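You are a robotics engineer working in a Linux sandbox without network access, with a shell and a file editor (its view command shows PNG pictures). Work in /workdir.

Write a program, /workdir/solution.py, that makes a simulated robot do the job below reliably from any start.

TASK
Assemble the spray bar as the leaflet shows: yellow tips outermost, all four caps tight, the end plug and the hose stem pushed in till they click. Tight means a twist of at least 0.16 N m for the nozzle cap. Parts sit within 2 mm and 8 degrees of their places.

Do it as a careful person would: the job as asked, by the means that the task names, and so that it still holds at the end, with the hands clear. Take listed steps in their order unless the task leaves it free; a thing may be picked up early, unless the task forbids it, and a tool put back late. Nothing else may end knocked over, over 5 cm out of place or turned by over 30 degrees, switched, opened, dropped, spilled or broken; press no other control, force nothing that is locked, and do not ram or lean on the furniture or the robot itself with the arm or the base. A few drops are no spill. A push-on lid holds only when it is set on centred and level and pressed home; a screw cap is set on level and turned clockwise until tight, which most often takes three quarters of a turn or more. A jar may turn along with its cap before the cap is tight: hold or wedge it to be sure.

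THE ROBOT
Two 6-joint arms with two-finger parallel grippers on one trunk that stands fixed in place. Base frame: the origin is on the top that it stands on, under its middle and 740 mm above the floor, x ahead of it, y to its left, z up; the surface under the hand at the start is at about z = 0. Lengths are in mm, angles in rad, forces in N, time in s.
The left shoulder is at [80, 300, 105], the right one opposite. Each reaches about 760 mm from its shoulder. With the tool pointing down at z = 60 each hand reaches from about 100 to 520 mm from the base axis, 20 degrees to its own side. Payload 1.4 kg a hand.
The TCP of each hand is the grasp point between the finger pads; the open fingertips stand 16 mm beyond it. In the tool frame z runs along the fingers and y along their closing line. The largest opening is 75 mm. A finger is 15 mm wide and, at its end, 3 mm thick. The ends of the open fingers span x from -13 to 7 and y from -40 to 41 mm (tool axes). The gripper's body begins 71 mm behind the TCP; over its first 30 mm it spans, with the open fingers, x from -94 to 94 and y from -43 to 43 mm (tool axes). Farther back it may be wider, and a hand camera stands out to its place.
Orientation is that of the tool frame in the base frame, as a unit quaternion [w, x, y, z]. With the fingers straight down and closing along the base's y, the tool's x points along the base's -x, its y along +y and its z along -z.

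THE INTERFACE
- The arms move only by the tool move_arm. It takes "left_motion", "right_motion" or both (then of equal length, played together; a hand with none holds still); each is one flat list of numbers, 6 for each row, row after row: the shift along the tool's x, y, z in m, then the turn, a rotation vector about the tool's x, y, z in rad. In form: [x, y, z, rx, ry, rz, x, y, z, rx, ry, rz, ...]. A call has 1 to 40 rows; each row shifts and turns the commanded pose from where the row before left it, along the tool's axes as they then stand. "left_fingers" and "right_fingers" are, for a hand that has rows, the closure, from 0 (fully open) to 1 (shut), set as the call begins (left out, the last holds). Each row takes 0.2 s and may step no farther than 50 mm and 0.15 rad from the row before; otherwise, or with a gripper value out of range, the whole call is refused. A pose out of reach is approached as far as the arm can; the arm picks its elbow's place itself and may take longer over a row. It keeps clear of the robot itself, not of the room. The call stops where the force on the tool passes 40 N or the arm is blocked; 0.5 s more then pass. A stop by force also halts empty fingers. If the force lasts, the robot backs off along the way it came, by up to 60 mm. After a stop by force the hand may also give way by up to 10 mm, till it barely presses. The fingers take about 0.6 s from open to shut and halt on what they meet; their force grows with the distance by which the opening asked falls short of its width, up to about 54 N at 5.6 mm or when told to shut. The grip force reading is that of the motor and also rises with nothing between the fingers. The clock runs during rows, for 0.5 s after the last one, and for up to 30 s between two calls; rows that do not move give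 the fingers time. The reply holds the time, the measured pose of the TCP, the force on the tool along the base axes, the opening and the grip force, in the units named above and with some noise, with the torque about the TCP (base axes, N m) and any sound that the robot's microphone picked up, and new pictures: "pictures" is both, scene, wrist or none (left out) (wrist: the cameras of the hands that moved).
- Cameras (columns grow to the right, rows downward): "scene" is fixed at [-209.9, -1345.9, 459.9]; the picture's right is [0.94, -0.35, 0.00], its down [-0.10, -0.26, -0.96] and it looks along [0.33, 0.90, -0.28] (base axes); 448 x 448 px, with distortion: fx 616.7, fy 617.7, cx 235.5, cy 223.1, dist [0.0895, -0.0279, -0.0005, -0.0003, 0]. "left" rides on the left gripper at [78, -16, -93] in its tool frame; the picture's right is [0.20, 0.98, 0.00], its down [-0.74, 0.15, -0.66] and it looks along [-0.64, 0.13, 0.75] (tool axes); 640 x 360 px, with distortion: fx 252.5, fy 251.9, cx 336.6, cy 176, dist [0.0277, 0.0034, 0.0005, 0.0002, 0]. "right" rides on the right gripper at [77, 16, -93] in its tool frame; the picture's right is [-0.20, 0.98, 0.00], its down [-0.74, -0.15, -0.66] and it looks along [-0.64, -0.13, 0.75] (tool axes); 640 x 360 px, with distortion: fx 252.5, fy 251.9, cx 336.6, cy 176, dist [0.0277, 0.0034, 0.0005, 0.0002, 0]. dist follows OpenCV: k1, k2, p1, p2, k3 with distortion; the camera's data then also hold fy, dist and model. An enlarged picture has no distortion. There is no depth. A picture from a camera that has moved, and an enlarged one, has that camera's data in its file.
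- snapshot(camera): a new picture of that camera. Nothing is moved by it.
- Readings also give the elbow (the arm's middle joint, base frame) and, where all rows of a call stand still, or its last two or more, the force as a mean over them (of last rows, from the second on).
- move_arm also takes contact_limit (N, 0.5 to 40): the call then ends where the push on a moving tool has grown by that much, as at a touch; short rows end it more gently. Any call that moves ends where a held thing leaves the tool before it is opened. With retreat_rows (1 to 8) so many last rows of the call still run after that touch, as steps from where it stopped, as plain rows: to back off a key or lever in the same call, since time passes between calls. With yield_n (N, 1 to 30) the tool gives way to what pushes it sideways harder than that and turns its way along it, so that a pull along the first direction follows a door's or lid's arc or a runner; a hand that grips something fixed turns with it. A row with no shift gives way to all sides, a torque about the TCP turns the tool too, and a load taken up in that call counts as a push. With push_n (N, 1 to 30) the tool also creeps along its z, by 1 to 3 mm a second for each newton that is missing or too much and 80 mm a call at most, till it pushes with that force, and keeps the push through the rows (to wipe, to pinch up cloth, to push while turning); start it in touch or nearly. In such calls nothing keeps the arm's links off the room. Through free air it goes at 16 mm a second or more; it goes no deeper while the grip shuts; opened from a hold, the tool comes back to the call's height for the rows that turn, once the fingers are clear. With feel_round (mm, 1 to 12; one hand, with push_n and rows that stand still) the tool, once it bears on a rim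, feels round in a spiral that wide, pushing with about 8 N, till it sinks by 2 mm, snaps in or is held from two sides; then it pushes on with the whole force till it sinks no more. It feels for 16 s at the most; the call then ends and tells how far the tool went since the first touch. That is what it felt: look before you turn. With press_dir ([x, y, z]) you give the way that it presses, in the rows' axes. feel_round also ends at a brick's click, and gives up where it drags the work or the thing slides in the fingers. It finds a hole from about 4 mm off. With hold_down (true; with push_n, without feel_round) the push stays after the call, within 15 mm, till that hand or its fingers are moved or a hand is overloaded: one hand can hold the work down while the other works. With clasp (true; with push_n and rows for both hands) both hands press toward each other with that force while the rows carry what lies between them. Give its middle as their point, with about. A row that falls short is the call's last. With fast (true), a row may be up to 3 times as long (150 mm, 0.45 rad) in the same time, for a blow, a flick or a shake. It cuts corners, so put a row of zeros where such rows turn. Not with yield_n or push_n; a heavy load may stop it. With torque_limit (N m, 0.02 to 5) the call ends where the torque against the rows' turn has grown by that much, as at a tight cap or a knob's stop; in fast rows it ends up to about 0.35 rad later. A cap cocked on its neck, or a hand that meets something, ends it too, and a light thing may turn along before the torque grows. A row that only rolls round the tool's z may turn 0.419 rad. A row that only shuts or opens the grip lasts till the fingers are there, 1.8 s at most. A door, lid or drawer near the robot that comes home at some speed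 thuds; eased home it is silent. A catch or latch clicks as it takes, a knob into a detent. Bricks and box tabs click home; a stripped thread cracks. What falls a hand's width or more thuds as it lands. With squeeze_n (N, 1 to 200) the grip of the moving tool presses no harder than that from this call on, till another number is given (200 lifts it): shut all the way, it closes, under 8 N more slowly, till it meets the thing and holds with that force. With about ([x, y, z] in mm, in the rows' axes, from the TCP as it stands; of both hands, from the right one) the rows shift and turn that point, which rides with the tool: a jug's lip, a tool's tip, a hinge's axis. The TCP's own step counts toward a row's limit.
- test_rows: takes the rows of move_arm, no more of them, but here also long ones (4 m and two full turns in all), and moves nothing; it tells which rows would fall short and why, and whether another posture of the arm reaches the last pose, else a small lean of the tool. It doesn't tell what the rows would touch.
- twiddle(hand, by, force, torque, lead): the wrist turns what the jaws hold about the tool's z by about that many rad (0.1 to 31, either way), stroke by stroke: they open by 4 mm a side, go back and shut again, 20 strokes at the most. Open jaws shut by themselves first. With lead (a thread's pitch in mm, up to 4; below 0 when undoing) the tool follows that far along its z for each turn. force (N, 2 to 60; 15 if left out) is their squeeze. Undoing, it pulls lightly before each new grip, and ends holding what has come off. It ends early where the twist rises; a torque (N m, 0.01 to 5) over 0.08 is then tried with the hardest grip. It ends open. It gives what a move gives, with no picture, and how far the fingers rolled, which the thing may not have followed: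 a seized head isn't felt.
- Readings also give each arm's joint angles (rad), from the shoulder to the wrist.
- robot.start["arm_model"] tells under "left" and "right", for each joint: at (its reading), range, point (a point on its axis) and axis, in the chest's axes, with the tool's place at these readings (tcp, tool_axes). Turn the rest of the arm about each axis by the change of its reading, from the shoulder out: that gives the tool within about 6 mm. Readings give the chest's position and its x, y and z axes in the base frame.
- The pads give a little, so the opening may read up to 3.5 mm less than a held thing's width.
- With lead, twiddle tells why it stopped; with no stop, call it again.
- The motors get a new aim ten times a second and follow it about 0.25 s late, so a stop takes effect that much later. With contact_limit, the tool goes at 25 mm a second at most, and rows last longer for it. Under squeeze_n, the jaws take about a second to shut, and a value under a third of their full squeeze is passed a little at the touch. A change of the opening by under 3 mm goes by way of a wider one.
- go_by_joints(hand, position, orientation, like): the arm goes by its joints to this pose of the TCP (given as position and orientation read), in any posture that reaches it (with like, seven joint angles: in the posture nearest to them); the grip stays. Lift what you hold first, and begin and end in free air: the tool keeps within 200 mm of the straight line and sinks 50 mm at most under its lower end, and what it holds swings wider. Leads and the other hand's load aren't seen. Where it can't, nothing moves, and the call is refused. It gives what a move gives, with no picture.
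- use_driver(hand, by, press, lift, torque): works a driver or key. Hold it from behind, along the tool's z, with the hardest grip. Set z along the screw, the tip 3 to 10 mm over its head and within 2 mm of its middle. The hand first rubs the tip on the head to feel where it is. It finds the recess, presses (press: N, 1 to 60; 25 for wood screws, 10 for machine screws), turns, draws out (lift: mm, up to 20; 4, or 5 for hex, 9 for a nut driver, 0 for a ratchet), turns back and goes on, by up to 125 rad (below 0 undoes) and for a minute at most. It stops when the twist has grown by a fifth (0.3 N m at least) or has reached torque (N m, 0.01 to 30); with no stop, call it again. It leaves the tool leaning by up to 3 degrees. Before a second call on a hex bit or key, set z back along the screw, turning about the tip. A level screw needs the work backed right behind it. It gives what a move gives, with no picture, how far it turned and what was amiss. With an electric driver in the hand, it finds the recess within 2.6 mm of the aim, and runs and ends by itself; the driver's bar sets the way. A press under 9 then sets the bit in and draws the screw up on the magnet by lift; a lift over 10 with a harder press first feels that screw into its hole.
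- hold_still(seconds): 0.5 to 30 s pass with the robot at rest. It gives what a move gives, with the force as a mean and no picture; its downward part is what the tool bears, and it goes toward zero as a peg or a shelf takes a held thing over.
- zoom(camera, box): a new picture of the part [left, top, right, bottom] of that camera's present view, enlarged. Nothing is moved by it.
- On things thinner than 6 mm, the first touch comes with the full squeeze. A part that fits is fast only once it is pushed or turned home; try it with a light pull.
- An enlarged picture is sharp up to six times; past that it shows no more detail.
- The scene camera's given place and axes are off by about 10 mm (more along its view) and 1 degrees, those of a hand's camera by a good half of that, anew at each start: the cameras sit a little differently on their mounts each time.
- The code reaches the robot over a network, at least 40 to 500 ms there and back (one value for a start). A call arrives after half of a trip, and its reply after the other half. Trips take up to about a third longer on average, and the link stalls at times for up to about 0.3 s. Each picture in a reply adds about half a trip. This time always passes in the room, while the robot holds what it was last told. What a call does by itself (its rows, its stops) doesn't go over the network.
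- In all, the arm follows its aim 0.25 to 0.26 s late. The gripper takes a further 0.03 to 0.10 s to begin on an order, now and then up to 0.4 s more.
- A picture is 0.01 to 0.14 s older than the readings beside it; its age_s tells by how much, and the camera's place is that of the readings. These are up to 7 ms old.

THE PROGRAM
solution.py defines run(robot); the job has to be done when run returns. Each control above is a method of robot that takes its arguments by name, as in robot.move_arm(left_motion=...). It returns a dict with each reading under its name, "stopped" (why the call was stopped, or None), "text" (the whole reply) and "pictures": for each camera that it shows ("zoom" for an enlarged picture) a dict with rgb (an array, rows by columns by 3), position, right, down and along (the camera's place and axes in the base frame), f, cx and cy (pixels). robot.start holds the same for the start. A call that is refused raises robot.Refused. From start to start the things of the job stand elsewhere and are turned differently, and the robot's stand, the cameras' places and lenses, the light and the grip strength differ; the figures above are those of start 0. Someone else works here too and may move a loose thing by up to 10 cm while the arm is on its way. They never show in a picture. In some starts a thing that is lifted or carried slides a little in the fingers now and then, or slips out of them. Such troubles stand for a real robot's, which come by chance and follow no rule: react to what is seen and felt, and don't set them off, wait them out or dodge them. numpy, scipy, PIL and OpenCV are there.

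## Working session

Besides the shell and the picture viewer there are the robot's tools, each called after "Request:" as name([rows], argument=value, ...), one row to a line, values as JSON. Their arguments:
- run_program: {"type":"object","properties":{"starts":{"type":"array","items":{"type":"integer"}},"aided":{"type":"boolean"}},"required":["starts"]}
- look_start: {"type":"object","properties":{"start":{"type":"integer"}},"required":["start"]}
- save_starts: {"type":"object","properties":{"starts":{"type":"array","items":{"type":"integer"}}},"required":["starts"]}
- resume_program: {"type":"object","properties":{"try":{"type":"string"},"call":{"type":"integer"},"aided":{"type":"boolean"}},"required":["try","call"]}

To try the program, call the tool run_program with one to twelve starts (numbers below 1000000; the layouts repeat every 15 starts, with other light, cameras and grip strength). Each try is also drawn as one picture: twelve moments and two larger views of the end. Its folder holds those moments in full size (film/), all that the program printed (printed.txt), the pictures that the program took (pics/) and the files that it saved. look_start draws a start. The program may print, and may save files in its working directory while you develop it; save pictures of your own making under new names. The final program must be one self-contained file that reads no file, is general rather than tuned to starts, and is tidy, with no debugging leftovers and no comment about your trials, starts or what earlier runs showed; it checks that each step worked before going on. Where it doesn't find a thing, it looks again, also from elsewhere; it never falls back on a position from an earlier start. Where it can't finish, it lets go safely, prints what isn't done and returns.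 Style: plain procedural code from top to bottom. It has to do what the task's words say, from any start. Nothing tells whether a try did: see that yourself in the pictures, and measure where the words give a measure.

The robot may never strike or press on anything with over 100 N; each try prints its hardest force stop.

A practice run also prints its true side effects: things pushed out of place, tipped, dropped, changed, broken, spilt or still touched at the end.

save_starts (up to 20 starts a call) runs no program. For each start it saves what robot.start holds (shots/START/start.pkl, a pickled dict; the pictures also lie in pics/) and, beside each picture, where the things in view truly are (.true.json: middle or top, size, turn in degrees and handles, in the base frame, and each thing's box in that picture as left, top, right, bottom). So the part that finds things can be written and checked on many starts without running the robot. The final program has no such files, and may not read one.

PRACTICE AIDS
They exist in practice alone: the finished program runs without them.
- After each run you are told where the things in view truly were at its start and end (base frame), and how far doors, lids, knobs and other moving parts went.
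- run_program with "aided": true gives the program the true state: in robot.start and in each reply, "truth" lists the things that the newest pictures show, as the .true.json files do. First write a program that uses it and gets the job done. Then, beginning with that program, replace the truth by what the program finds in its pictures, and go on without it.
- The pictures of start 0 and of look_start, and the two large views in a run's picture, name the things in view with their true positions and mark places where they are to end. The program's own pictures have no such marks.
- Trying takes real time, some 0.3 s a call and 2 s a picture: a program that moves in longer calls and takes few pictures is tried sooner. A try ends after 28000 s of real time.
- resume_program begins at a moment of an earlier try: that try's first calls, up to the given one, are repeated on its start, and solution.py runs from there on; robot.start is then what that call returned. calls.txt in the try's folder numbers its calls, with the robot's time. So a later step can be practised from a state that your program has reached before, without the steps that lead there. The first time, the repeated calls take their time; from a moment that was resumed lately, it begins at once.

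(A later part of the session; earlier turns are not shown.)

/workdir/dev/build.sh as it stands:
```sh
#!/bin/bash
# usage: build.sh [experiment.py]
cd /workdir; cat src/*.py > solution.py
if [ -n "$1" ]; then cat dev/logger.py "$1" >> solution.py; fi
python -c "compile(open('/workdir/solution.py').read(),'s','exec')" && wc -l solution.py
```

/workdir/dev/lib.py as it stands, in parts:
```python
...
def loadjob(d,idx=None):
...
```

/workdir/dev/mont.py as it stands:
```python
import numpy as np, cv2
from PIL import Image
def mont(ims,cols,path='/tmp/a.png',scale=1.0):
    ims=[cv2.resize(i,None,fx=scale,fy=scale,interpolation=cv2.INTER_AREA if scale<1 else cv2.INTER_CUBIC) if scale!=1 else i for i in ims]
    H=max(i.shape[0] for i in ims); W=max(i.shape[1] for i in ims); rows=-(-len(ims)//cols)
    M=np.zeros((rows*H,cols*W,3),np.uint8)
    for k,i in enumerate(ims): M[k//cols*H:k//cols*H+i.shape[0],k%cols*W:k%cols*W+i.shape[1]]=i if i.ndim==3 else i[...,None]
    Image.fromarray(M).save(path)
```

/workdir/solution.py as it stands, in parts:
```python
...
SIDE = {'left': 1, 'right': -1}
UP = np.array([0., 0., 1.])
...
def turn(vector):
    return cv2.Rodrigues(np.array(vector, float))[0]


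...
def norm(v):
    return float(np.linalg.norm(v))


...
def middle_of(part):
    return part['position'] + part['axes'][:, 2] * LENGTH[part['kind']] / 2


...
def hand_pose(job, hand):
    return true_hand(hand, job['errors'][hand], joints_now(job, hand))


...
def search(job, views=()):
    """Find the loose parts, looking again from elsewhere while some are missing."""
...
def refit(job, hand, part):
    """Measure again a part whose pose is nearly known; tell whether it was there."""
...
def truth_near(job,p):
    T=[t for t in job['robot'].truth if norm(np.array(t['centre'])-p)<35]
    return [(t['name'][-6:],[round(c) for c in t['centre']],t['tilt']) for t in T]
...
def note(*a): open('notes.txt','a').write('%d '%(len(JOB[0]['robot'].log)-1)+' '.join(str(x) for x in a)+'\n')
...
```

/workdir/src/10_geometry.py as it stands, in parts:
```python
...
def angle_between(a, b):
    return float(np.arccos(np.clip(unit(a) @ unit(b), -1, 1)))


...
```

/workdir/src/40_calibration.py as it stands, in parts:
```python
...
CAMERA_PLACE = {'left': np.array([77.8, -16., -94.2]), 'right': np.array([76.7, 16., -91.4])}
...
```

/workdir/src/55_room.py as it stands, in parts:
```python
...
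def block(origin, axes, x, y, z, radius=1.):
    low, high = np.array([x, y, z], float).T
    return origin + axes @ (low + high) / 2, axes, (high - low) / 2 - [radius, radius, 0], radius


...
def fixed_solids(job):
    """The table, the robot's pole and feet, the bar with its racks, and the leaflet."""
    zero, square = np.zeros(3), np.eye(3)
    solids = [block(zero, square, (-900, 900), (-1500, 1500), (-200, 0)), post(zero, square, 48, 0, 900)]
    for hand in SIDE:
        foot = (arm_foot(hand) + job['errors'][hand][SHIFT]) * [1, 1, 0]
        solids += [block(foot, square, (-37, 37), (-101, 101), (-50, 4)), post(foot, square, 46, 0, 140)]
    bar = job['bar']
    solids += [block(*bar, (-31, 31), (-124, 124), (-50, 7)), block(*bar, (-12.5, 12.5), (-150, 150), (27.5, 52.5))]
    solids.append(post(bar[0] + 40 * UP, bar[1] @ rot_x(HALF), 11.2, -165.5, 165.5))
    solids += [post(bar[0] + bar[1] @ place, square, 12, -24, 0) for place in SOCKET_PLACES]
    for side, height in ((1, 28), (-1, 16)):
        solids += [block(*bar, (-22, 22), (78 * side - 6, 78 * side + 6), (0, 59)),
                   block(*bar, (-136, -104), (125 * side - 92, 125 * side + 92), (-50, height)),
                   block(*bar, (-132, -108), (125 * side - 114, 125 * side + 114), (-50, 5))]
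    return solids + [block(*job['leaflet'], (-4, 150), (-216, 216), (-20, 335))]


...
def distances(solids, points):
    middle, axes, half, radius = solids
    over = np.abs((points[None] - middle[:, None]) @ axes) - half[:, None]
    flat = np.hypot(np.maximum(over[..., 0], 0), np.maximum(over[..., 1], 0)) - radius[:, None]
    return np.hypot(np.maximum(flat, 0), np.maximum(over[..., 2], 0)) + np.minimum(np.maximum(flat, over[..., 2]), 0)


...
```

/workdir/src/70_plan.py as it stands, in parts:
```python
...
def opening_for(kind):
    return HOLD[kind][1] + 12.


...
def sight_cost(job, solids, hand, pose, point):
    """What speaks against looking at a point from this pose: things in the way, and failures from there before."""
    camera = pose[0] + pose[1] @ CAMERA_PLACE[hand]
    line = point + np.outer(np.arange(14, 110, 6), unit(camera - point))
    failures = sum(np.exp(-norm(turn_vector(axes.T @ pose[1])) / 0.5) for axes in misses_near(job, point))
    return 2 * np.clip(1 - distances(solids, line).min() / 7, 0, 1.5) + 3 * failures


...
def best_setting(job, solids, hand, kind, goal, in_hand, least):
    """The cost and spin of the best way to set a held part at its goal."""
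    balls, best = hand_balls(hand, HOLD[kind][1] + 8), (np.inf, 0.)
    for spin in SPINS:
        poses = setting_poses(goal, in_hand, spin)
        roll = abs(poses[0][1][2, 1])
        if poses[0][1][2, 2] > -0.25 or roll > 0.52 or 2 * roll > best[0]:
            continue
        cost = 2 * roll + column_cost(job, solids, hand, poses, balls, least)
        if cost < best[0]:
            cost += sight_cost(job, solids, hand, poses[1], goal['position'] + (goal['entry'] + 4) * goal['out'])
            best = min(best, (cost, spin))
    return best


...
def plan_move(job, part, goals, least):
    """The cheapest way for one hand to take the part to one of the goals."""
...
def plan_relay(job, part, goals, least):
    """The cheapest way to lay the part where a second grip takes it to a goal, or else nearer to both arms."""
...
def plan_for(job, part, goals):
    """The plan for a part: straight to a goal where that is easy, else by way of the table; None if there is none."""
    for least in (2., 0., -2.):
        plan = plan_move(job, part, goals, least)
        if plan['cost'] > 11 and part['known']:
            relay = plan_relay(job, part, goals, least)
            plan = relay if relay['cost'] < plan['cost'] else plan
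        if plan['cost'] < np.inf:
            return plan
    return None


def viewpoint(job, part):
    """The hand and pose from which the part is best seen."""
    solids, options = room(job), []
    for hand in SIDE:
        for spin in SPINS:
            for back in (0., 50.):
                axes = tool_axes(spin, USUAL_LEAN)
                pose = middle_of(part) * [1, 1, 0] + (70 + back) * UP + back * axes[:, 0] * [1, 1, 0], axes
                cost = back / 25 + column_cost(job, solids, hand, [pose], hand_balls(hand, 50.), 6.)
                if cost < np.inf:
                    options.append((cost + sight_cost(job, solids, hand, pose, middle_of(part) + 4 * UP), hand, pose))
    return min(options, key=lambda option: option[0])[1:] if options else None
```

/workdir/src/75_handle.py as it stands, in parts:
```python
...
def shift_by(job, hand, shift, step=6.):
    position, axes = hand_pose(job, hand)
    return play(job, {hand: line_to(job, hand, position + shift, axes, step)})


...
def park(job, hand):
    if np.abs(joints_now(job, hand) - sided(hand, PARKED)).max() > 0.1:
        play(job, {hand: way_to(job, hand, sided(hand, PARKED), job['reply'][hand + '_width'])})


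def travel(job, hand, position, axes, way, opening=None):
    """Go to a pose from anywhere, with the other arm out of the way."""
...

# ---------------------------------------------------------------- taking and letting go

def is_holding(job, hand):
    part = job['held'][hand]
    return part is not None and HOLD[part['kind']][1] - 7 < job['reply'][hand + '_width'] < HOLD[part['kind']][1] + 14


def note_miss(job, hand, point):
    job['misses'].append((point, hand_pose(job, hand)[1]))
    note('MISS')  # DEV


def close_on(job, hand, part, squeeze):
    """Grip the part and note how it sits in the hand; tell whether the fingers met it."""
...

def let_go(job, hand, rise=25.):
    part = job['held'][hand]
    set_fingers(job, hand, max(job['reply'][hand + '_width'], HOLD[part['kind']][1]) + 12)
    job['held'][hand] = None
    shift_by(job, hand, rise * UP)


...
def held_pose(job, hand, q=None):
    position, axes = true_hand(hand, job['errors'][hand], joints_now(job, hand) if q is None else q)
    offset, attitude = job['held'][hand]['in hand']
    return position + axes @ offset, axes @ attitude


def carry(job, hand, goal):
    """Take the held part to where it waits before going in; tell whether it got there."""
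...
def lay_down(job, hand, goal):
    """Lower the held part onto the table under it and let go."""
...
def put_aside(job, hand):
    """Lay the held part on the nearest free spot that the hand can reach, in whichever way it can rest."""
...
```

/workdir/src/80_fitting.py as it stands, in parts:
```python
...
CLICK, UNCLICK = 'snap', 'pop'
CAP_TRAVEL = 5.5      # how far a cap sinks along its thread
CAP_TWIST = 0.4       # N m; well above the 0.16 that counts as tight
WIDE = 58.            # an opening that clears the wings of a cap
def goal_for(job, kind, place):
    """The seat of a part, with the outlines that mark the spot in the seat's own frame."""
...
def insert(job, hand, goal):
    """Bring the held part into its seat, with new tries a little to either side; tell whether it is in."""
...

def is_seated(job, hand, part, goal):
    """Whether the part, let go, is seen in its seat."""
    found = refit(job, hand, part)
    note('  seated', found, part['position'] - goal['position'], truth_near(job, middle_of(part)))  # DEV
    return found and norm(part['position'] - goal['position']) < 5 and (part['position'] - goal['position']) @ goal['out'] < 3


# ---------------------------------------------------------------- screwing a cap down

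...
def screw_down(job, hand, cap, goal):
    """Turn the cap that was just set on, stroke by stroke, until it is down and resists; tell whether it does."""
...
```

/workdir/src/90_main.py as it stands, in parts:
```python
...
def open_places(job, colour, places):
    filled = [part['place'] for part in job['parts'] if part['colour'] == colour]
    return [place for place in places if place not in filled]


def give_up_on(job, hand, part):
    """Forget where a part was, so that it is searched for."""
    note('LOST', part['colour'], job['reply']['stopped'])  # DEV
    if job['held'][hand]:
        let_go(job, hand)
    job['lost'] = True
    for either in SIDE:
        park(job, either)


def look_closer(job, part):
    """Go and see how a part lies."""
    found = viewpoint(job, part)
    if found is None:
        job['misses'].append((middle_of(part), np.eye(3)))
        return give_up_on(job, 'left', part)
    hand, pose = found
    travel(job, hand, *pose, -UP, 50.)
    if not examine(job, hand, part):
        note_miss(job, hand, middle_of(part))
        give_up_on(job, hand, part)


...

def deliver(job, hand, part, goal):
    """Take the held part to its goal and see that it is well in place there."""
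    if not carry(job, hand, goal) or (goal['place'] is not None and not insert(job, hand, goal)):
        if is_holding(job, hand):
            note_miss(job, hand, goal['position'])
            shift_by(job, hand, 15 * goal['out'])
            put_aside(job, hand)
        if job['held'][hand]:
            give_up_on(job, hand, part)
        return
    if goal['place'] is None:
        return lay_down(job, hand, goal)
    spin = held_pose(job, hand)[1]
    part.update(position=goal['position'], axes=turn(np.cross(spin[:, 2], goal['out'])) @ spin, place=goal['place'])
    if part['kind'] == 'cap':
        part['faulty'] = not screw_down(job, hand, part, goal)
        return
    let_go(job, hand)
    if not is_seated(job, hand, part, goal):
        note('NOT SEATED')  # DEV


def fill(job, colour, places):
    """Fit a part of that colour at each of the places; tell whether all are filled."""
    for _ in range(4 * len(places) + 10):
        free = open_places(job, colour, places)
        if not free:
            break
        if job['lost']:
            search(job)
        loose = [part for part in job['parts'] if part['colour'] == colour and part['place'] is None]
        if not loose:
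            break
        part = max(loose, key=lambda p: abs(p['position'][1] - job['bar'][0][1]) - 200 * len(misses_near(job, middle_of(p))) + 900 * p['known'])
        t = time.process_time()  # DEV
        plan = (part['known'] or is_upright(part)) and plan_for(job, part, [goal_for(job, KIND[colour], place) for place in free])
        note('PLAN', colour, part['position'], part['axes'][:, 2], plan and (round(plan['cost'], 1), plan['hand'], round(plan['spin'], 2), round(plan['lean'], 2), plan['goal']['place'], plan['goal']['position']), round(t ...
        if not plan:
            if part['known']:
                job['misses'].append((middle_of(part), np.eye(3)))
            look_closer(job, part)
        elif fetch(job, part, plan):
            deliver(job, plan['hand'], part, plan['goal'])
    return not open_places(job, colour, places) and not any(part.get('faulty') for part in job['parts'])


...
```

View /tmp/a.png

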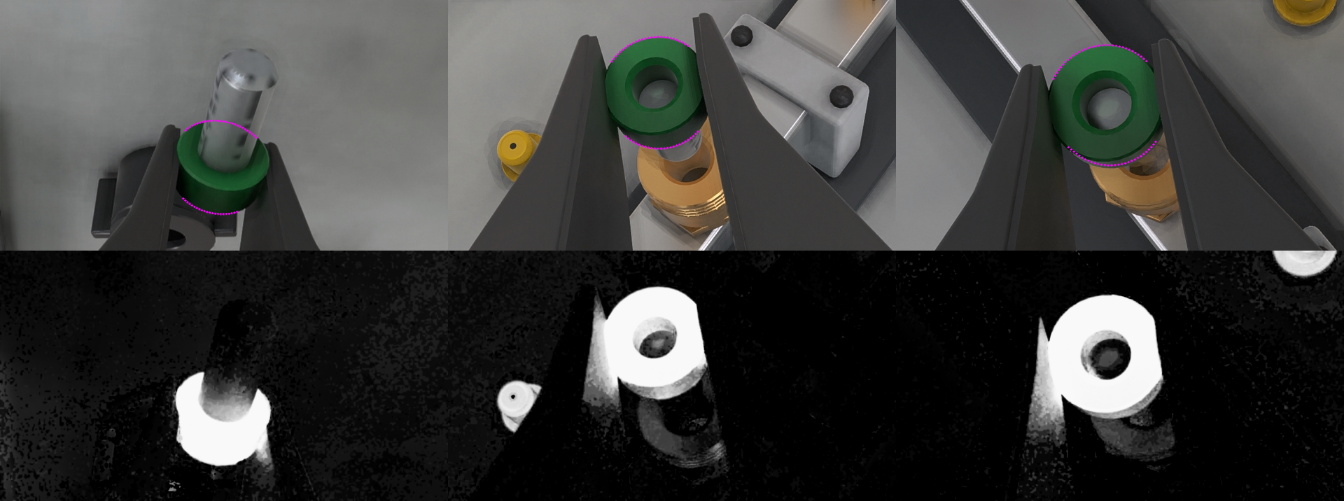

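```bash
cd /workdir; python - <<'E'
p='src/70_plan.py'; s=open(p).read()
s=s.replace('''    return 2 * np.clip(1 - distances(solids, line).min() / 7, 0, 1.5) + 3 * failures
''','''    gap = distances(solids, line).min()
    return 2 * max(0., 1 - gap / 7) + 1.5 * max(0., -gap) + 3 * failures
''')
s=s.replace('''            cost += sight_cost(job, solids, hand, poses[1], goal['position'] + (goal['entry'] + 4) * goal['out'])
''','''            cost += sight_cost(job, solids, hand, poses[1], goal['position'] + (goal['entry'] + 4) * goal['out'])
            cost += 3 * np.exp(-angle_between(CAMERA_PLACE[hand] - in_hand[0], in_hand[1][:, 2]) / 0.25)
''')
old=s[s.index("    for least in (2., 0., -2.):\n        plan = plan_move"):s.index("def viewpoint")]
new='''    best = dict(cost=np.inf)
    for least in (2., 0., -2.):
        best = min(best, plan_move(job, part, goals, least), key=lambda plan: plan['cost'])
        if best['cost'] > 11 and part['known']:
            best = min(best, plan_relay(job, part, goals, least), key=lambda plan: plan['cost'])
        if best['cost'] < 11:
            break
    return best if best['cost'] < np.inf else None


'''
s=s.replace(old,new); open(p,'w').write(s)
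p='src/55_room.py'; s=open(p).read()
s=s.replace("block(*job['leaflet'], (-4, 150), (-216, 216), (-20, 335))","block(*job['leaflet'], (-16, 150), (-226, 226), (-20, 345))")
open(p,'w').write(s)
E
grep -h "cap done" runs/01[36]*/notes.txt | cut -c1-90 | head -30; grep -h "seated" runs/016*/notes.txt | cut -c1-60 | awk '{$1="";print}' | head -24 | paste - - -
cat > /tmp/t.py <<'E'
exec(open('/workdir/dev/lib.py').read())
L,V,job=loadjob('016_start13',set())
print([(p['colour'],p['position'].round(),p['place']) for p in job['parts']]); job['misses']=[]
part=[p for p in job['parts'] if p['colour']=='green' and p['place'] is None][0]; part.update(position=np.array([320,-128.2,6.2]),known=True,axes=np.eye(3))
t=time.time(); pl=plan_for(job,part,[goal_for(job,'filter',k) for k in open_places(job,'green',(0,1,2,3))]); print({k:v for k,v in pl.items() if k!='goal'},pl['goal']['place'],pl['goal']['position'],time.time()-t, job['bar'][0])
E
python /tmp/t.py
```

```text
251   cap done True 721 True [ 0.4  2.1 -8.3] [('filter', [340, -93, 69], 0), ('ay tip', [
321   cap done True 721 True [ 0.2 -0.5 -5.1] [('ay tip', [340, -326, 89], 0), ('filter', 
365   cap done True 719 True [ 0.8 -0.9 -5.3] [('ay tip', [339, -171, 89], 0), ('filter', 
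411   cap done True 720 True [-0.1 -1.8 -3.9] [('filter', [340, -249, 69], 0), ('ay tip', 
216   cap done True 721 True [-0.4  0.3 -5.1] [('ay tip', [340, 157, 89], 0), ('filter', [
263   cap done True 721 True [ 1.2  0.2 -7.5] [('filter', [340, -77, 69], 0), ('ay tip', [
318   cap done True 720 True [-1.2 -1.9 -6.4] [('filter', [340, 79, 69], 0), ('ay tip', [3
376   cap done True 721 True [ 1.2 -2.6 -5.7] [('filter', [340, 1, 69], 0), ('ay tip', [34
210   cap done True 725 True [ 1.3 -1.6 -6.7] [('ay tip', [340, -177, 89], 0), ('filter', 
259   cap done True 722 True [ 0.7 -0.2 -7. ] [('filter', [340, 57, 69], 0), ('ay tip', [3
310   cap done True 721 True [-0.1 -2.1 -3.6] [('ay tip', [339, -99, 89], 0), ('filter', [
358   cap done True 720 True [ 1.3 -0.6 -6.6] [('filter', [340, -21, 69], 0), ('ay tip', [
254   cap done True 724 True [ 0.7 -2.1 -7.4] [('ay tip', [340, -377, 89], 0), ('filter', 
299   cap done True 729 True [ 1.5  0.4 -7.9] [('filter', [340, -299, 69], 0), ('ay tip', 
345   cap done True 721 True [ 0.1  0.3 -5.4] [('filter', [340, -143, 69], 0), ('ay tip', 
415   cap done True 721 True [-0.7  0.2 -3.9] [('filter', [340, -221, 69], 0), ('ay tip', 
227   cap done True 721 True [ 4.  -4.  -6.6] [('ay tip', [340, 23, 89], 0), ('filter', [3
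281   cap done True 721 True [ 2.7 -5.5 -7.1] [('ay tip', [340, 101, 89], 0), ('filter', [
327   cap done True 736 True [ 0.2 -1.6 -6.8] [('filter', [340, 257, 69], 0), ('ay tip', [
373   cap done True 720 True [ 0.1 -2.9 -6.5] [('filter', [340, 179, 69], 0), ('ay tip', [
228   cap done True 724 True [ 0.6  2.4 -8.6] [('ay tip', [341, -43, 89], 0), ('filter', [
280   cap done True 739 True [ 1.9 -0.3 -8. ] [('filter', [340, -277, 69], 0), ('ay tip', 
331   cap done True 738 True [ 1.9 -1.  -7.8] [('ay tip', [340, -121, 89], 0), ('filter', 
754   cap done True 730 True [ 1.  -1.4 -6. ] [('ay tip', [340, -199, 89], 0), ('filter', 
235   cap done True 721 True [-1.  -1.  -5.1] [('filter', [340, 57, 69], 0), ('ay tip', [3
285   cap done True 726 True [-0.3  0.5 -4.9] [('filter', [340, -177, 69], 0), ('ay tip', 
467   cap done True 721 True [ 2.   0.6 -5.8] [('filter', [340, -99, 69], 0), ('ay tip', [
673   cap done True 722 True [ 2.4  0.2 -6.9] [('ay tip', [340, -21, 89], 0), ('filter', [
350   cap done True 720 True [ 0.5 -0.5 -6.4] [('ay tip', [340, -327, 89], 0), ('filter', 
417   cap done True 737 True [ 1.8  0.3 -7.9] [('filter', [340, -93, 69], 0), ('ay tip', [
 seated True [ 0.6 -1.2 -0.2] [('filter', [340, -143, 69	 seated True [ 0.2 0.1 -1. ] [('filter', [340, -221, 6	 seated True [ 0. -0. 0.3] [('filter', [340, -299, 6
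 seated True [-0.1 -0.2 0.4] [('filter', [340, -377, 6	 seated True [ 0.3 -0.1 0.9] [('ay tip', [341, -377, 8	 seated True [ 0.1 0.1 -0.2] [('filter', [340, -143, 6
 seated True [-0.1 -0.1 0.5] [('filter', [340, -299, 6	 seated True [-0.3 -0.9 0.8] [('filter', [340, -221, 6	 seated True [-0.2 -0.6 0.3] [('d plug', [340, -90, 40
 seated True [0.1 0.5 0.6] [('e stem', [340, -439, 40],	 seated True [ 0.1 0.2 -1. ] [('filter', [340, 23, 69],	 seated True [-0. 0.1 0.3] [('filter', [340, 101, 69]
 seated True [ 0. -0.2 -0. ] [('filter', [340, 179, 69]	 seated True [ 0.1 0.2 -0.1] [('filter', [340, 257, 69]	 seated True [-0.2 -0.2 -0.2] [('ay tip', [339, 23, 89]
 seated True [-0.5 -0.2 0.5] [('filter', [340, 257, 69	 seated True [-0. -0. 0.5] [('ay tip', [340, 101, 89	 seated True [-0.6 -0.2 0.5] [('filter', [340, 179, 69
 seated True [-0.3 -0.3 0.2] [('d plug', [340, 310, 40	 seated True [0.1 0.8 0.7] [('e stem', [340, -39, 40],	 seated True [-0.7 -0.5 -0.1] [('filter', [340, -43, 69]
 seated True [ 1. -0.6 0.4] [('filter', [340, -121, 69	 seated True [-0.3 -0.4 0.1] [('filter', [340, -199, 69	 seated True [ 0.4 0.3 -0.2] [('filter', [340, -43, 69]
[('green', array([342., -44.,  55.]), 3), ('green', array([ 343., -196.,   54.]), 1), ('green', array([ 342., -120.,   54.]), 2), ('green', array([ 320., -128.,    6.]), None), ('yellow', array([250.,  34.,   0.]), None), ('yellow', array([ 443., -333.,    0.]), None), ('red', array([284., -89.,   0.]), None), ('red', array([ 169., -344.,    0.]), None), ('black', array([ 284., -397.,    0.]), None), ('black', array([370.,  31.,   0.]), None), ('black', array([ 136., -529.,    0.]), None), ('black', array([320., 149.,   0.]), None), ('orange', array([396., 164.,   8.]), None), ('blue', array([ 390., -413.,    8.]), None)]
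{'cost': np.float64(10.414034655564436), 'hand': 'right', 'spin': np.float64(0.0), 'lean': 0.6} None [ 130. -140.   -0.] 17.988902807235718 [ 342.06 -158.74    0.  ]
```

```bash
cd /workdir; python - <<'E'
p='src/70_plan.py'; s=open(p).read()
s=s.replace("pose = middle_of(part) * [1, 1, 0] + (70 + back) * UP + back * axes[:, 0] * [1, 1, 0], axes","pose = middle_of(part) + (58 + back) * UP + back * axes[:, 0] * [1, 1, 0], axes")
open(p,'w').write(s)

p='src/80_fitting.py'; s=open(p).read()
old=s[s.index("def is_seated"):s.index("# ---------------------------------------------------------------- screwing")]
new='''def offset_from_seat(job, hand, part, goal):
    """How far the part, let go, is seen from its seat; None if it isn't seen there, from elsewhere either."""
    found = refit(job, hand, part)
    if not found:
        note_miss(job, hand, middle_of(part))
        start, elsewhere = hand_pose(job, hand), viewpoint(job, part)
        if elsewhere:
            travel(job, elsewhere[0], *elsewhere[1], -UP, 50.)
            found = refit(job, elsewhere[0], part)
            travel(job, hand, *start, -UP, opening_for(part['kind']))
    note('  seated', found, part['position'] - goal['position'], truth_near(job, middle_of(part)))  # DEV
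    return part['position'] - goal['position'] if found else None


def take_back(job, hand, part, goal, offset):
    """Grip the part that was just let go and draw it out of its seat again; tell whether it is in the hand."""
    shift_by(job, hand, offset - RISE * UP, 3.)
    if close_on(job, hand, part, 30):
        shift_by(job, hand, (goal['entry'] + 10) * goal['out'], 3.)
    return is_holding(job, hand)


'''
s=s.replace(old,new); s=s.replace("CAP_TRAVEL = 5.5      # how far a cap sinks along its thread\n",""); open(p,'w').write(s)

p='src/75_handle.py'; s=open(p).read()
s=s.replace("def let_go(job, hand, rise=25.):","def let_go(job, hand, rise=RISE):")
s=s.replace("# ---------------------------------------------------------------- taking and letting go\n","# ---------------------------------------------------------------- taking and letting go\n\nRISE = 25.    # how far the hand rises from a part that it has let go\n\n")
open(p,'w').write(s)

p='src/90_main.py'; s=open(p).read()
old=s[s.index("def give_up_on"):s.index("def look_closer")]
new='''def lose_track(job):
    """Empty the hands and take them away, so that the loose parts are searched for anew."""
    note('LOST', job['reply']['stopped'])  # DEV
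    for hand in SIDE:
        if job['held'][hand]:
            let_go(job, hand)
        park(job, hand)
    job['lost'] = True


'''
s=s.replace(old,new)
s=s.replace("return give_up_on(job, 'left', part)","return lose_track(job)").replace("give_up_on(job, hand, part)","lose_track(job)")
old=s[s.index("def deliver"):s.index("def fill")]
new='''def set_aside(job, hand, goal):
    """Get rid of a part that didn't get to its goal."""
    if is_holding(job, hand):
        note_miss(job, hand, goal['position'])
        shift_by(job, hand, 15 * goal['out'])
        put_aside(job, hand)
    if job['held'][hand]:
        lose_track(job)


def deliver(job, hand, part, goal):
    """Take the held part to its goal and see that it is well in place there."""
    for _ in range(3):
        if not carry(job, hand, goal) or (goal['place'] is not None and not insert(job, hand, goal)):
            break
        if goal['place'] is None:
            return lay_down(job, hand, goal)
        axes = held_pose(job, hand)[1]
        part.update(position=goal['position'], axes=turn(np.cross(axes[:, 2], goal['out'])) @ axes, place=goal['place'])
        if part['kind'] == 'cap':
            part['faulty'] = not screw_down(job, hand, part, goal)
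            return
        let_go(job, hand)
        offset = offset_from_seat(job, hand, part, goal)
        if offset is not None and norm(offset) < 5 and offset @ goal['out'] < 2.5:
            return
        note('NOT SEATED')  # DEV
        part['place'] = None
        if offset is None or not take_back(job, hand, part, goal, offset):
            return lose_track(job)
    set_aside(job, hand, goal)


'''
s=s.replace(old,new)
s=s.replace('''        if job['lost']:
            search(job)
        loose = [part for part in job['parts'] if part['colour'] == colour and part['place'] is None]
        if not loose:
            break
''','''        if job['lost'] or not loose_parts(job, colour):
            search(job)
        loose = loose_parts(job, colour)
        if not loose:
            break
''')
s=s.replace('''def lose_track(job):''','''def loose_parts(job, colour):
    return [part for part in job['parts'] if part['colour'] == colour and part['place'] is None]


def lose_track(job):''')
open(p,'w').write(s)
E
grep -n "give_up_on\|is_seated" src/*.py; dev/build.sh dev/full.py; python -m pyflakes solution.py 2>&1 | head
```

```text
2027 solution.py
python3.13: No module named pyflakes
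```

Request:
run_program(starts=[2,3,6,8,9,11,13,14], aided=true)

```text
start 2: the program ran to its end; ended at 1221 s after 427 calls; force stops 0; side effects: none; picture: runs/017_start2/film.png
truly, at the start (base frame, mm): tip filter middle [286.0, 68.0, 15.0], turned 149.0 degrees; spray tip middle [338.0, -462.0, 11.0], turned 30.0 degrees; tip filter middle [167.0, -126.0, 15.0], turned 161.0 degrees; spray tip middle [151.0, -210.0, 11.0], turned -129.0 degrees; tip filter middle [368.0, 144.0, 15.0], turned -34.0 degrees; spray tip middle [138.0, -254.0, 11.0], turned -58.0 degrees; spray tip middle [280.0, -86.0, 11.0], turned -69.0 degrees; nozzle cap middle [71.0, -137.0, 11.0], turned -46.0 degrees; nozzle cap middle [275.0, -142.0, 11.0], turned 82.0 degrees; nozzle cap middle [101.0, -502.0, 11.0], turned -12.0 degrees; nozzle cap middle [269.0, -342.0, 11.0], turned 139.0 degrees; end plug middle [403.0, 8.0, 10.0], turned -105.0 degrees; hose stem middle [332.0, -389.0, 10.0], turned 118.0 degrees; spray bar leaflet middle [566.0, -284.0, 133.0], turned -86.0 degrees
truly, at the end (base frame, mm): tip filter middle [340.0, -121.0, 69.0], turned 163.0 degrees; spray tip middle [340.0, -276.0, 89.0], turned 34.0 degrees; tip filter middle [340.0, -199.0, 69.0], turned -2.0 degrees; spray tip middle [340.0, -121.0, 89.0], turned -39.0 degrees; tip filter middle [340.0, -43.0, 69.0], turned -140.0 degrees; spray tip middle [339.0, -199.0, 89.0], turned -133.0 degrees; spray tip middle [340.0, -43.0, 89.0], turned 0.0 degrees; nozzle cap middle [340.0, -121.0, 79.0], turned -135.0 degrees; nozzle cap middle [340.0, -43.0, 79.0], turned -11.0 degrees; nozzle cap middle [340.0, -277.0, 79.0], turned -76.0 degrees; nozzle cap middle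 [340.0, -199.0, 79.0], turned -119.0 degrees; end plug middle [340.0, 10.0, 40.0], turned 180.0 degrees; hose stem middle [340.0, -339.0, 40.0], turned 1.0 degrees; spray bar leaflet middle [566.0, -284.0, 133.0], turned -86.0 degrees
The spray bar is assembled.

start 3: the program ran to its end; ended at 1394 s after 515 calls; force stops 0; side effects: none; picture: runs/017_start3/film.png
truly, at the start (base frame, mm): tip filter middle [307.0, 187.0, 15.0], turned -111.0 degrees; spray tip middle [155.0, 0.0, 11.0], turned 143.0 degrees; tip filter middle [366.0, 112.0, 15.0], turned -59.0 degrees; tip filter middle [434.0, -47.0, 15.0], turned -170.0 degrees; spray tip middle [417.0, -137.0, 11.0], turned -57.0 degrees; tip filter middle [7.0, 184.0, 15.0], turned 146.0 degrees; spray tip middle [150.0, -393.0, 11.0], turned 140.0 degrees; nozzle cap middle [399.0, 166.0, 11.0], turned 71.0 degrees; nozzle cap middle [149.0, 138.0, 11.0], turned 148.0 degrees; nozzle cap middle [423.0, -244.0, 11.0], turned -74.0 degrees; nozzle cap middle [282.0, -52.0, 11.0], turned -47.0 degrees; end plug middle [305.0, 105.0, 10.0], turned -119.0 degrees; hose stem middle [323.0, -269.0, 10.0], turned 178.0 degrees; spray bar leaflet middle [589.0, -100.0, 133.0], turned -90.0 degrees
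truly, at the end (base frame, mm): spray tip middle [340.0, 57.0, 89.0], turned 99.0 degrees; tip filter middle [340.0, -21.0, 69.0], turned 29.0 degrees; spray tip middle [340.0, -21.0, 89.0], turned 70.0 degrees; tip filter middle [340.0, -99.0, 69.0], turned 158.0 degrees; spray tip middle [340.0, -99.0, 89.0], turned 169.0 degrees; tip filter middle [340.0, -177.0, 69.0], turned -80.0 degrees; spray tip middle [340.0, -177.0, 89.0], turned -175.0 degrees; nozzle cap middle [340.0, 57.0, 79.0], turned 59.0 degrees; nozzle cap middle [340.0, -21.0, 79.0], turned 121.0 degrees; nozzle cap middle [340.0, -177.0, 79.0], turned 1.0 degrees; nozzle cap middle [340.0, -99.0, 79.0], turned 75.0 degrees; end plug middle [340.0, 110.0, 40.0], turned 0.0 degrees; hose stem middle [340.0, -239.0, 40.0], turned 1.0 degrees; clear strainer dome middle [230.0, -760.0, 29.0], turned -90.0 degrees; blue ring nut middle [320.0, -740.0, 9.0], turned -90.0 degrees
The spray bar is assembled.

start 6: the program ran to its end; ended at 1645 s after 618 calls; force stops 0; side effects: none; picture: runs/017_start6/film.png
truly, at the start (base frame, mm): tip filter middle [419.0, -106.0, 15.0], turned 148.0 degrees; spray tip middle [204.0, -364.0, 11.0], turned 69.0 degrees; tip filter middle [150.0, 107.0, 15.0], turned 124.0 degrees; spray tip middle [406.0, 121.0, 11.0], turned -1.0 degrees; tip filter middle [460.0, 37.0, 15.0], turned -18.0 degrees; spray tip middle [277.0, -23.0, 11.0], turned -126.0 degrees; tip filter middle [111.0, 33.0, 15.0], turned 120.0 degrees; spray tip middle [128.0, -116.0, 11.0], turned -129.0 degrees; nozzle cap middle [418.0, 232.0, 11.0], turned -88.0 degrees; nozzle cap middle [37.0, 161.0, 11.0], turned -170.0 degrees; nozzle cap middle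 [126.0, -47.0, 11.0], turned -26.0 degrees; end plug middle [480.0, 319.0, 10.0], turned -128.0 degrees; hose stem middle [449.0, -228.0, 10.0], turned 169.0 degrees; spray bar leaflet middle [595.0, 68.0, 133.0], turned -91.0 degrees; clogged screen middle [410.0, -640.0, 25.0], turned -90.0 degrees
truly, at the end (base frame, mm): spray tip middle [339.0, -77.0, 89.0], turned 37.0 degrees; spray tip middle [340.0, 79.0, 89.0], turned -44.0 degrees; tip filter middle [340.0, 79.0, 69.0], turned -17.0 degrees; spray tip middle [340.0, 1.0, 89.0], turned -21.0 degrees; tip filter middle [340.0, 1.0, 69.0], turned -164.0 degrees; spray tip middle [340.0, 158.0, 89.0], turned -114.0 degrees; nozzle cap middle [340.0, 157.0, 79.0], turned 165.0 degrees; nozzle cap middle [37.0, 161.0, 11.0], turned -170.0 degrees; nozzle cap middle [340.0, -77.0, 79.0], turned -30.0 degrees; nozzle cap middle [340.0, 1.0, 79.0], turned -151.0 degrees; end plug middle [480.0, 319.0, 10.0], turned -128.0 degrees; hose stem middle [449.0, -228.0, 10.0], turned 169.0 degrees; clear strainer dome middle [230.0, -660.0, 29.0], turned -90.0 degrees; blue ring nut middle [320.0, -640.0, 9.0], turned -90.0 degrees; clogged screen middle [410.0, -640.0, 25.0], turned -90.0 degrees
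Not done: black cap at 2; orange plug at orange; blue stem at blue

start 8: the program ran to its end; ended at 1366 s after 510 calls; force stops 0; side effects: none; picture: runs/017_start8/film.png
truly, at the start (base frame, mm): tip filter middle [184.0, -193.0, 7.0], turned 115.0 degrees; tip filter middle [382.0, 28.0, 15.0], turned 156.0 degrees; spray tip middle [135.0, -60.0, 11.0], turned -100.0 degrees; tip filter middle [278.0, -143.0, 15.0], turned -84.0 degrees; spray tip middle [415.0, -98.0, 11.0], turned 131.0 degrees; tip filter middle [380.0, -352.0, 15.0], turned 16.0 degrees; spray tip middle [405.0, -230.0, 11.0], turned -157.0 degrees; nozzle cap middle [520.0, 98.0, 11.0], turned -179.0 degrees; nozzle cap middle [287.0, -13.0, 11.0], turned -161.0 degrees; nozzle cap middle [348.0, -463.0, 11.0], turned 77.0 degrees; nozzle cap middle [45.0, -450.0, 11.0], turned 123.0 degrees; end plug middle [268.0, 127.0, 10.0], turned -92.0 degrees; spray bar leaflet middle [581.0, -223.0, 133.0], turned -96.0 degrees
truly, at the end (base frame, mm): spray tip middle [340.0, -93.0, 89.0], turned 6.0 degrees; spray tip middle [340.0, -171.0, 89.0], turned -101.0 degrees; spray tip middle [340.0, -249.0, 89.0], turned 117.0 degrees; spray tip middle [340.0, -327.0, 89.0], turned 157.0 degrees; nozzle cap middle [340.0, -93.0, 79.0], turned 87.0 degrees; nozzle cap middle [340.0, -171.0, 79.0], turned -150.0 degrees; nozzle cap middle [340.0, -327.0, 79.0], turned -74.0 degrees; nozzle cap middle [340.0, -249.0, 79.0], turned 136.0 degrees; end plug middle [340.0, -40.0, 40.0], turned 180.0 degrees; hose stem middle [340.0, -389.0, 40.0], turned 1.0 degrees; spray bar leaflet middle [581.0, -223.0, 133.0], turned -96.0 degrees
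The spray bar is assembled.

start 9: the program ran to its end; ended at 1255 s after 426 calls; force stops 0; side effects: none; picture: runs/017_start9/film.png
truly, at the start (base frame, mm): tip filter middle [296.0, 340.0, 15.0], turned 38.0 degrees; spray tip middle [311.0, -222.0, 11.0], turned -155.0 degrees; tip filter middle [278.0, 49.0, 15.0], turned -75.0 degrees; spray tip middle [291.0, 114.0, 11.0], turned 89.0 degrees; tip filter middle [117.0, -112.0, 15.0], turned 105.0 degrees; spray tip middle [129.0, -377.0, 11.0], turned 17.0 degrees; tip filter middle [417.0, 165.0, 15.0], turned 38.0 degrees; spray tip middle [379.0, -335.0, 11.0], turned -128.0 degrees; nozzle cap middle [216.0, 242.0, 11.0], turned 22.0 degrees; nozzle cap middle [395.0, 112.0, 11.0], turned 81.0 degrees; nozzle cap middle [158.0, -452.0, 11.0], turned 18.0 degrees; nozzle cap middle [115.0, -39.0, 11.0], turned -108.0 degrees; end plug middle [303.0, 192.0, 10.0], turned -124.0 degrees; hose stem middle [360.0, -251.0, 10.0], turned 119.0 degrees; spray bar leaflet middle [595.0, 48.0, 133.0], turned -87.0 degrees
truly, at the end (base frame, mm): spray tip middle [340.0, 56.0, 89.0], turned -110.0 degrees; tip filter middle [340.0, -99.0, 69.0], turned 157.0 degrees; spray tip middle [340.0, -21.0, 89.0], turned 13.0 degrees; tip filter middle [340.0, -177.0, 69.0], turned 120.0 degrees; nozzle cap middle [340.0, 57.0, 79.0], turned -62.0 degrees; nozzle cap middle [340.0, -21.0, 79.0], turned 138.0 degrees; nozzle cap middle [340.0, -177.0, 79.0], turned -9.0 degrees; nozzle cap middle [340.0, -99.0, 79.0], turned -119.0 degrees; end plug middle [340.0, 110.0, 40.0], turned 0.0 degrees; hose stem middle [340.0, -239.0, 40.0], turned 0.0 degrees; clear strainer dome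 middle [230.0, -760.0, 29.0], turned -90.0 degrees; blue ring nut middle [320.0, -740.0, 9.0], turned -90.0 degrees; clogged screen middle [410.0, -740.0, 25.0], turned -90.0 degrees
The spray bar is assembled.

start 11: the program ran to its end; ended at 2060 s after 725 calls; force stops 0; side effects: none; picture: runs/017_start11/film.png
truly, at the start (base frame, mm): tip filter middle [272.0, 323.0, 15.0], turned 14.0 degrees; spray tip middle [146.0, 304.0, 11.0], turned 169.0 degrees; tip filter middle [39.0, 583.0, 15.0], turned 95.0 degrees; spray tip middle [237.0, 65.0, 11.0], turned 36.0 degrees; tip filter middle [270.0, 361.0, 15.0], turned -118.0 degrees; spray tip middle [164.0, 0.0, 11.0], turned -44.0 degrees; tip filter middle [291.0, 150.0, 15.0], turned -106.0 degrees; spray tip middle [255.0, 258.0, 11.0], turned -157.0 degrees; nozzle cap middle [96.0, 631.0, 11.0], turned -12.0 degrees; nozzle cap middle [347.0, 529.0, 11.0], turned -127.0 degrees; nozzle cap middle [67.0, 110.0, 11.0], turned -45.0 degrees; nozzle cap middle [450.0, 34.0, 11.0], turned -67.0 degrees; end plug middle [458.0, 631.0, 10.0], turned -116.0 degrees; hose stem middle [365.0, 76.0, 10.0], turned 146.0 degrees; clogged screen middle [410.0, -340.0, 25.0], turned -90.0 degrees; blue ring nut middle [320.0, -340.0, 9.0], turned -90.0 degrees
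truly, at the end (base frame, mm): spray tip middle [340.0, 457.0, 89.0], turned 34.0 degrees; spray tip middle [340.0, 379.0, 89.0], turned 171.0 degrees; spray tip middle [340.0, 301.0, 89.0], turned 121.0 degrees; spray tip middle [340.0, 223.0, 89.0], turned 115.0 degrees; nozzle cap middle [340.0, 457.0, 79.0], turned -150.0 degrees; nozzle cap middle [340.0, 379.0, 79.0], turned -71.0 degrees; nozzle cap middle [340.0, 301.0, 79.0], turned 56.0 degrees; nozzle cap middle [340.0, 223.0, 79.0], turned -90.0 degrees; end plug middle [458.0, 631.0, 10.0], turned -116.0 degrees; hose stem middle [365.0, 76.0, 10.0], turned 146.0 degrees; clear strainer dome middle [230.0, -360.0, 29.0], turned -90.0 degrees; blue ring nut middle [320.0, -340.0, 9.0], turned -90.0 degrees; clogged screen middle [410.0, -340.0, 25.0], turned -90.0 degrees; clean screen middle [230.0, -630.0, 25.0], turned -90.0 degrees; red scrap tray middle [370.0, -690.0, 18.0], turned -90.0 degrees; spray bar leaflet middle [580.0, 347.0, 133.0], turned -80.0 degrees
Not done: orange plug at orange; blue stem at blue

start 13: the program ran to its end; ended at 1161 s after 481 calls; force stops 0; side effects: none; picture: runs/017_start13/film.png
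truly, at the start (base frame, mm): spray tip middle [250.0, 34.0, 11.0], turned 143.0 degrees; tip filter middle [318.0, -131.0, 21.0], turned -137.0 degrees; spray tip middle [283.0, -90.0, 11.0], turned 69.0 degrees; tip filter middle [280.0, -203.0, 15.0], turned -91.0 degrees; spray tip middle [165.0, -345.0, 11.0], turned -158.0 degrees; tip filter middle [313.0, 11.0, 15.0], turned 157.0 degrees; spray tip middle [441.0, -335.0, 11.0], turned 58.0 degrees; nozzle cap middle [369.0, 31.0, 11.0], turned -109.0 degrees; nozzle cap middle [278.0, -397.0, 11.0], turned -99.0 degrees; nozzle cap middle [127.0, -531.0, 11.0], turned 147.0 degrees; end plug middle [416.0, 160.0, 10.0], turned -79.0 degrees; hose stem middle [413.0, -416.0, 10.0], turned 135.0 degrees; spray bar leaflet middle [579.0, -75.0, 133.0], turned -94.0 degrees
truly, at the end (base frame, mm): tip filter middle [340.0, -43.0, 69.0], turned -41.0 degrees; spray tip middle [340.0, -43.0, 89.0], turned 80.0 degrees; tip filter middle [340.0, -277.0, 69.0], turned -143.0 degrees; spray tip middle [339.0, -121.0, 89.0], turned -172.0 degrees; spray tip middle [340.0, -199.0, 89.0], turned -159.0 degrees; tip filter middle [340.0, -121.0, 69.0], turned -141.0 degrees; spray tip middle [340.0, -277.0, 89.0], turned -155.0 degrees; nozzle cap middle [340.0, -43.0, 79.0], turned -43.0 degrees; nozzle cap middle [340.0, -121.0, 79.0], turned -90.0 degrees; nozzle cap middle [340.0, -199.0, 79.0], turned -120.0 degrees; nozzle cap middle [340.0, -277.0, 79.0], turned 96.0 degrees; end plug middle [340.0, 10.0, 40.0], turned 180.0 degrees; hose stem middle [340.0, -339.0, 40.0], turned 2.0 degrees
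The spray bar is assembled.

start 14: the program ran to its end; ended at 1002 s after 392 calls; force stops 0; side effects: none; picture: runs/017_start14/film.png
truly, at the start (base frame, mm): tip filter middle [274.0, -138.0, 15.0], turned 85.0 degrees; spray tip middle [293.0, -267.0, 11.0], turned 64.0 degrees; tip filter middle [415.0, -338.0, 15.0], turned -112.0 degrees; spray tip middle [473.0, -197.0, 11.0], turned -117.0 degrees; spray tip middle [195.0, -565.0, 11.0], turned -14.0 degrees; tip filter middle [412.0, -192.0, 15.0], turned 108.0 degrees; spray tip middle [396.0, -381.0, 11.0], turned 156.0 degrees; nozzle cap middle [452.0, -77.0, 11.0], turned -89.0 degrees; nozzle cap middle [240.0, 111.0, 11.0], turned 146.0 degrees; nozzle cap middle [171.0, -479.0, 11.0], turned -6.0 degrees; nozzle cap middle [392.0, -465.0, 11.0], turned -16.0 degrees; end plug middle [423.0, 66.0, 10.0], turned -146.0 degrees; hose stem middle [351.0, -547.0, 10.0], turned 124.0 degrees; spray bar leaflet middle [604.0, -208.0, 133.0], turned -90.0 degrees
truly, at the end (base frame, mm): tip filter middle [340.0, -171.0, 69.0], turned 25.0 degrees; spray tip middle [340.0, -93.0, 89.0], turned -178.0 degrees; spray tip middle [340.0, -171.0, 89.0], turned -119.0 degrees; tip filter middle [340.0, -93.0, 69.0], turned -159.0 degrees; spray tip middle [340.0, -249.0, 89.0], turned 61.0 degrees; tip filter middle [340.0, -249.0, 69.0], turned 109.0 degrees; spray tip middle [340.0, -327.0, 89.0], turned -159.0 degrees; nozzle cap middle [340.0, -171.0, 79.0], turned -154.0 degrees; nozzle cap middle [340.0, -93.0, 79.0], turned -38.0 degrees; nozzle cap middle [340.0, -327.0, 79.0], turned -5.0 degrees; nozzle cap middle [340.0, -249.0, 79.0], turned 15.0 degrees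; end plug middle [340.0, -40.0, 40.0], turned 179.0 degrees; hose stem middle [340.0, -389.0, 40.0], turned 1.0 degrees
The spray bar is assembled.
```

```bash
cd /workdir; N=16 python dev/d.py 017_start6 017_start11 017_start3 017_start8 017_start13 017_start2 017_start9 017_start14
```

```text
===== 017_start6
94 PLAN yellow [202.8 -360.9 0.] [0. 0. 1.] (3.0,'right',4.97,0.15,0,[337.8,-73.2,78.]) 1.4
97 examined ([204.3,-361.4,1.5],[0,0,1.],1.0) [('ay tip',[204,-364,11],0)]
109 MISS
116 laid down [411.6 -99.3 1.1] [-0. 0. 1.]
289 PLAN black [37.8 163.8 0.] [0. 0. 1.] (2.9,'left',2.62,0.15,2,[337.7,82.8,73.5]) 2.6
290 >> ["left hand out of reach,approached as far as the arm can: row 34 (row 34: the arm would meet the robot's body; short by 4.0 mm and"]
292 PLAN black [35.8 165.2 2.5] [0. 0. 1.] (2.9,'left',0.0,0.15,2,[337.7,82.8,73.5]) 1.5
293 >> ["left hand out of reach,approached as far as the arm can: row 12 (row 12: the arm would meet the robot's body; short by 4.0 mm and"]
295 examined ([34.1,164.6,0.5],[0,-0,1.],0.95) [('le cap',[37,161,11],0)]
296 >> ["left hand out of reach,approached as far as the arm can: row 1 (row 1: the arm would meet the robot's body; short by 2.0 mm and 0"]
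298 >> ["left hand out of reach,approached as far as the arm can: row 1 (row 1: the arm would meet the robot's body; short by 2.0 mm and 0"]
300 >> ["left hand out of reach,approached as far as the arm can: row 1 (row 1: the arm would meet the robot's body; short by 2.0 mm and 0"]
302 >> ["left hand out of reach,approached as far as the arm can: row 1 (row 1: the arm would meet the robot's body; short by 2.0 mm and 0"]
304 >> ["left hand out of reach,approached as far as the arm can: row 1 (row 1: the arm would meet the robot's body; short by 2.0 mm and 0"]
305 MISS
305 PLAN black [34.1 164.6 0.4] [-0. -0. 1.] (3.0,'left',0.0,0.15,2,[337.7,82.8,73.5]) 1.6
... 127 more
===== 017_start11
75 PLAN green [263.4 322.4 0.] [0. 0. 1.] (2.9,'left',1.31,0.15,1,[331.9,300.7,54.]) 1.7
77 examined ([263.7,323.7,0.2],[0,-0,1.],1.0) [('filter',[272,323,15],0)]
79 MISS
79 PLAN green [263.7 323.7 0.2] [0. -0. 1.] (2.9,'left',4.71,0.15,1,[331.9,300.7,54.]) 1.9
81 examined None []
81 MISS
81 LOST None
104 PLAN green [283.3 247.9 3.5] [-0.2 1. 0.2] (6.6,'left',3.14,-0.86,1,[331.9,300.7,54.]) 0.2
106 examined ([282.8,246.4,4.9],[-0.2,1. ,0.2],1.0) [('filter',[286,262,7],81),('ay tip',[255,258,11],0)]
114 held [-2.5 0.1 4.1] [0.9 0.9 1.1] 0.76 27
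116 MISS
123 laid down [290.7 140.8 -0.] [-0. 0. 1.]
147 PLAN yellow [245.7 257.7 0.] [0. 0. 1.] (2.1,'left',0.0,0.15,0,[331.8,222.7,78.]) 1.6
149 examined ([247.6,258.3,0.3],[0,0,1.],0.98) [('ay tip',[255,258,11],0)]
159 MISS
166 laid down [409.5 220.2 -0.3] [-0. -0. 1.]
... 43 more
===== 017_start3
38 PLAN green [-1.8 182.2 0.] [0. 0. 1.] (4.6,'left',3.14,0.15,2,[331. ,-22.4,54.]) 3.2
39 >> ["left hand out of reach,approached as far as the arm can: row 15 (row 15: the arm would meet the robot's body; short by 5.0 mm and"]
41 examined None [('filter',[7,184,15],0)]
41 MISS
41 LOST None
78 PLAN green [-2.1 182.3 0.] [0. 0. 1.] (5.4,'left',2.62,0.3,1,[330.9,-100.4,54.]) 1.3
79 >> ["left hand out of reach,approached as far as the arm can: row 13 (row 13: the arm would meet the robot's body; short by 1.0 mm and"]
81 examined None [('filter',[7,184,15],0)]
81 MISS
81 LOST None
157 PLAN yellow [145.8 -1.6 0.] [0. 0. 1.] (2.4,'left',4.71,0.15,3,[331.1,55.6,78.]) 3.5
160 examined ([146.1,-2.9,1.6],[0,0,1.],0.98) [('ay tip',[155,0,11],0)]
170 MISS
177 laid down [411.1 60.1 0.5] [-0. -0. 1.]
197 PLAN red [266.7 -343.9 0.] [0. 0. 1.] (2.7,'right',5.5,0.15,1,[330.9,-100.4,78.]) 3.6
200 examined ([268.7,-343.5,2.1],[0,0,1.],1.0) [('ay tip',[277,-343,11],0)]
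... 5 more
===== 017_start8
72 PLAN green [191.8 -180.6 6.] [-0.6 -0.8 0.2] (5.2,'left',0.26,1.55,None,[277.2,52.6,5.1]) 6.6
75 PLAN green [192.3 -185.2 11.6] [-0.6 -0.8 0.2] (5.3,'left',0.26,1.75,None,[277.2,52.6,5.1]) 6.6
77 examined ([191.6,-186. ,11.3],[-0.6,-0.8,0.2],0.81) [('filter',[184,-193,7],81)]
91 laid down [277.1 52.3 5.6] [0.9 0.5 0.2]
91 PLAN green [277.1 52.3 5.6] [0.9 0.5 0.2] (5.3,'left',0.0,0.96,1,[338.1,-248. ,54.]) 0.6
93 examined ([273.3,50.8,5.9],[0.9,0.5,0.1],1.0) [('filter',[289,57,7],81)]
103 held [-0.6 -0.6 4.5] [-3.1 -1.1 -0.5] 0.98 30
110 set in 3.6 [0.0,-1.2,0.8]
117 PLAN yellow [136.7 -383.3 12.9] [1. 0.1 -0.3] (3.4,'right',0.0,1.98,None,[410. ,-30.2,10.6]) 9.0
119 examined ([137.2,-381.9,13.7],[1. ,0.1,-0.2],1.0) [('ay tip',[149,-383,8],104)]
131 laid down [409.9 -29.1 9.4] [-0. 1. -0.2]
153 PLAN yellow [402.3 -229.1 0.] [0. 0. 1.] (2.1,'right',0.0,0.15,0,[338,-326,78.]) 1.4
156 examined ([404.1,-227.7,-1.],[0,0,1.],1.0) [('ay tip',[405,-230,11],0)]
166 MISS
173 laid down [290.5 -380.2 1.8] [-0. 0. 1.]
232 PLAN black [522.4 96.5 -1.1] [0. -0. 1.] (3.3,'left',0.0,0.45,3,[338.4,-92. ,73.5]) 0.4
... 7 more
===== 017_start13
20 PLAN green [248. 230.4 0.] [0. 0. 1.] (4.3,'left',0.0,0.3,3,[340.6,-41.3,54.]) 4.4
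22 examined None []
22 MISS
22 LOST None
100 PLAN green [319.4 -128.6 0.] [0. 0. 1.] (12.3,'right',0.0,0.6,0,[343.3,-275.3,54.]) 3.8
102 PLAN green [319.5 -127.5 6.2] [0. 0. 1.] (10.5,'right',0.0,0.6,0,[343.3,-275.3,54.]) 11.7
247 PLAN black [322.2 150.4 -2.3] [0. 0. 1.] (2.4,'left',0.0,0.3,3,[340.6,-41.3,73.5]) 0.6
249 examined ([321.7,152.9,-2.3],[0,0,1.],0.92) [('le cap',[320,151,11],0)]
267 >> ['left hand out of reach,approached as far as the arm can: row 4 (row 4: joint 4 at its end (1 is at the shoulder); short by 7.0 mm']
434 PLAN blue [420.3 -387.8 8.6] [-0.1 -1. 0.] (2.2,'right',3.14,-1.42,'blue',[343.7,-311.7,40.]) 0.6
436 examined ([419.5,-385.6,8.7],[-0.1,-1. ,0.],0.96) [('e stem',[413,-416,10],90)]
452 press 14 [343.1 -330.3 53.2] [-2.0,-13.3,-5.3]
464 press 14 [341.5 -341.2 60.4] [-1.8,-13.3,-1.2]
===== 017_start2
95 PLAN yellow [336.7 -458.4 0.] [0. 0. 1.] (2.1,'right',4.71,0.15,0,[339.1,-274.7,78.]) 1.3
97 examined ([338.2,-458.6,0.1],[0,0,1.],1.0) [('ay tip',[338,-462,11],0)]
107 MISS
114 laid down [411.3 -339.8 -0.4] [-0. -0. 1.]
===== 017_start9
277 PLAN black [392.5 108.3 -3.6] [0. -0. 1.] (3.3,'left',3.14,0.45,2,[339.6,-22.9,73.5]) 1.6
279 examined ([394.7,107. ,-3.1],[0,-0,1.],0.89) [('le cap',[395,112,11],0)]
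294 >> ['left hand out of reach,approached as far as the arm can: row 5 (row 5: joint 4 at its end (1 is at the shoulder); short by 7.0 mm']
===== 017_start14
```

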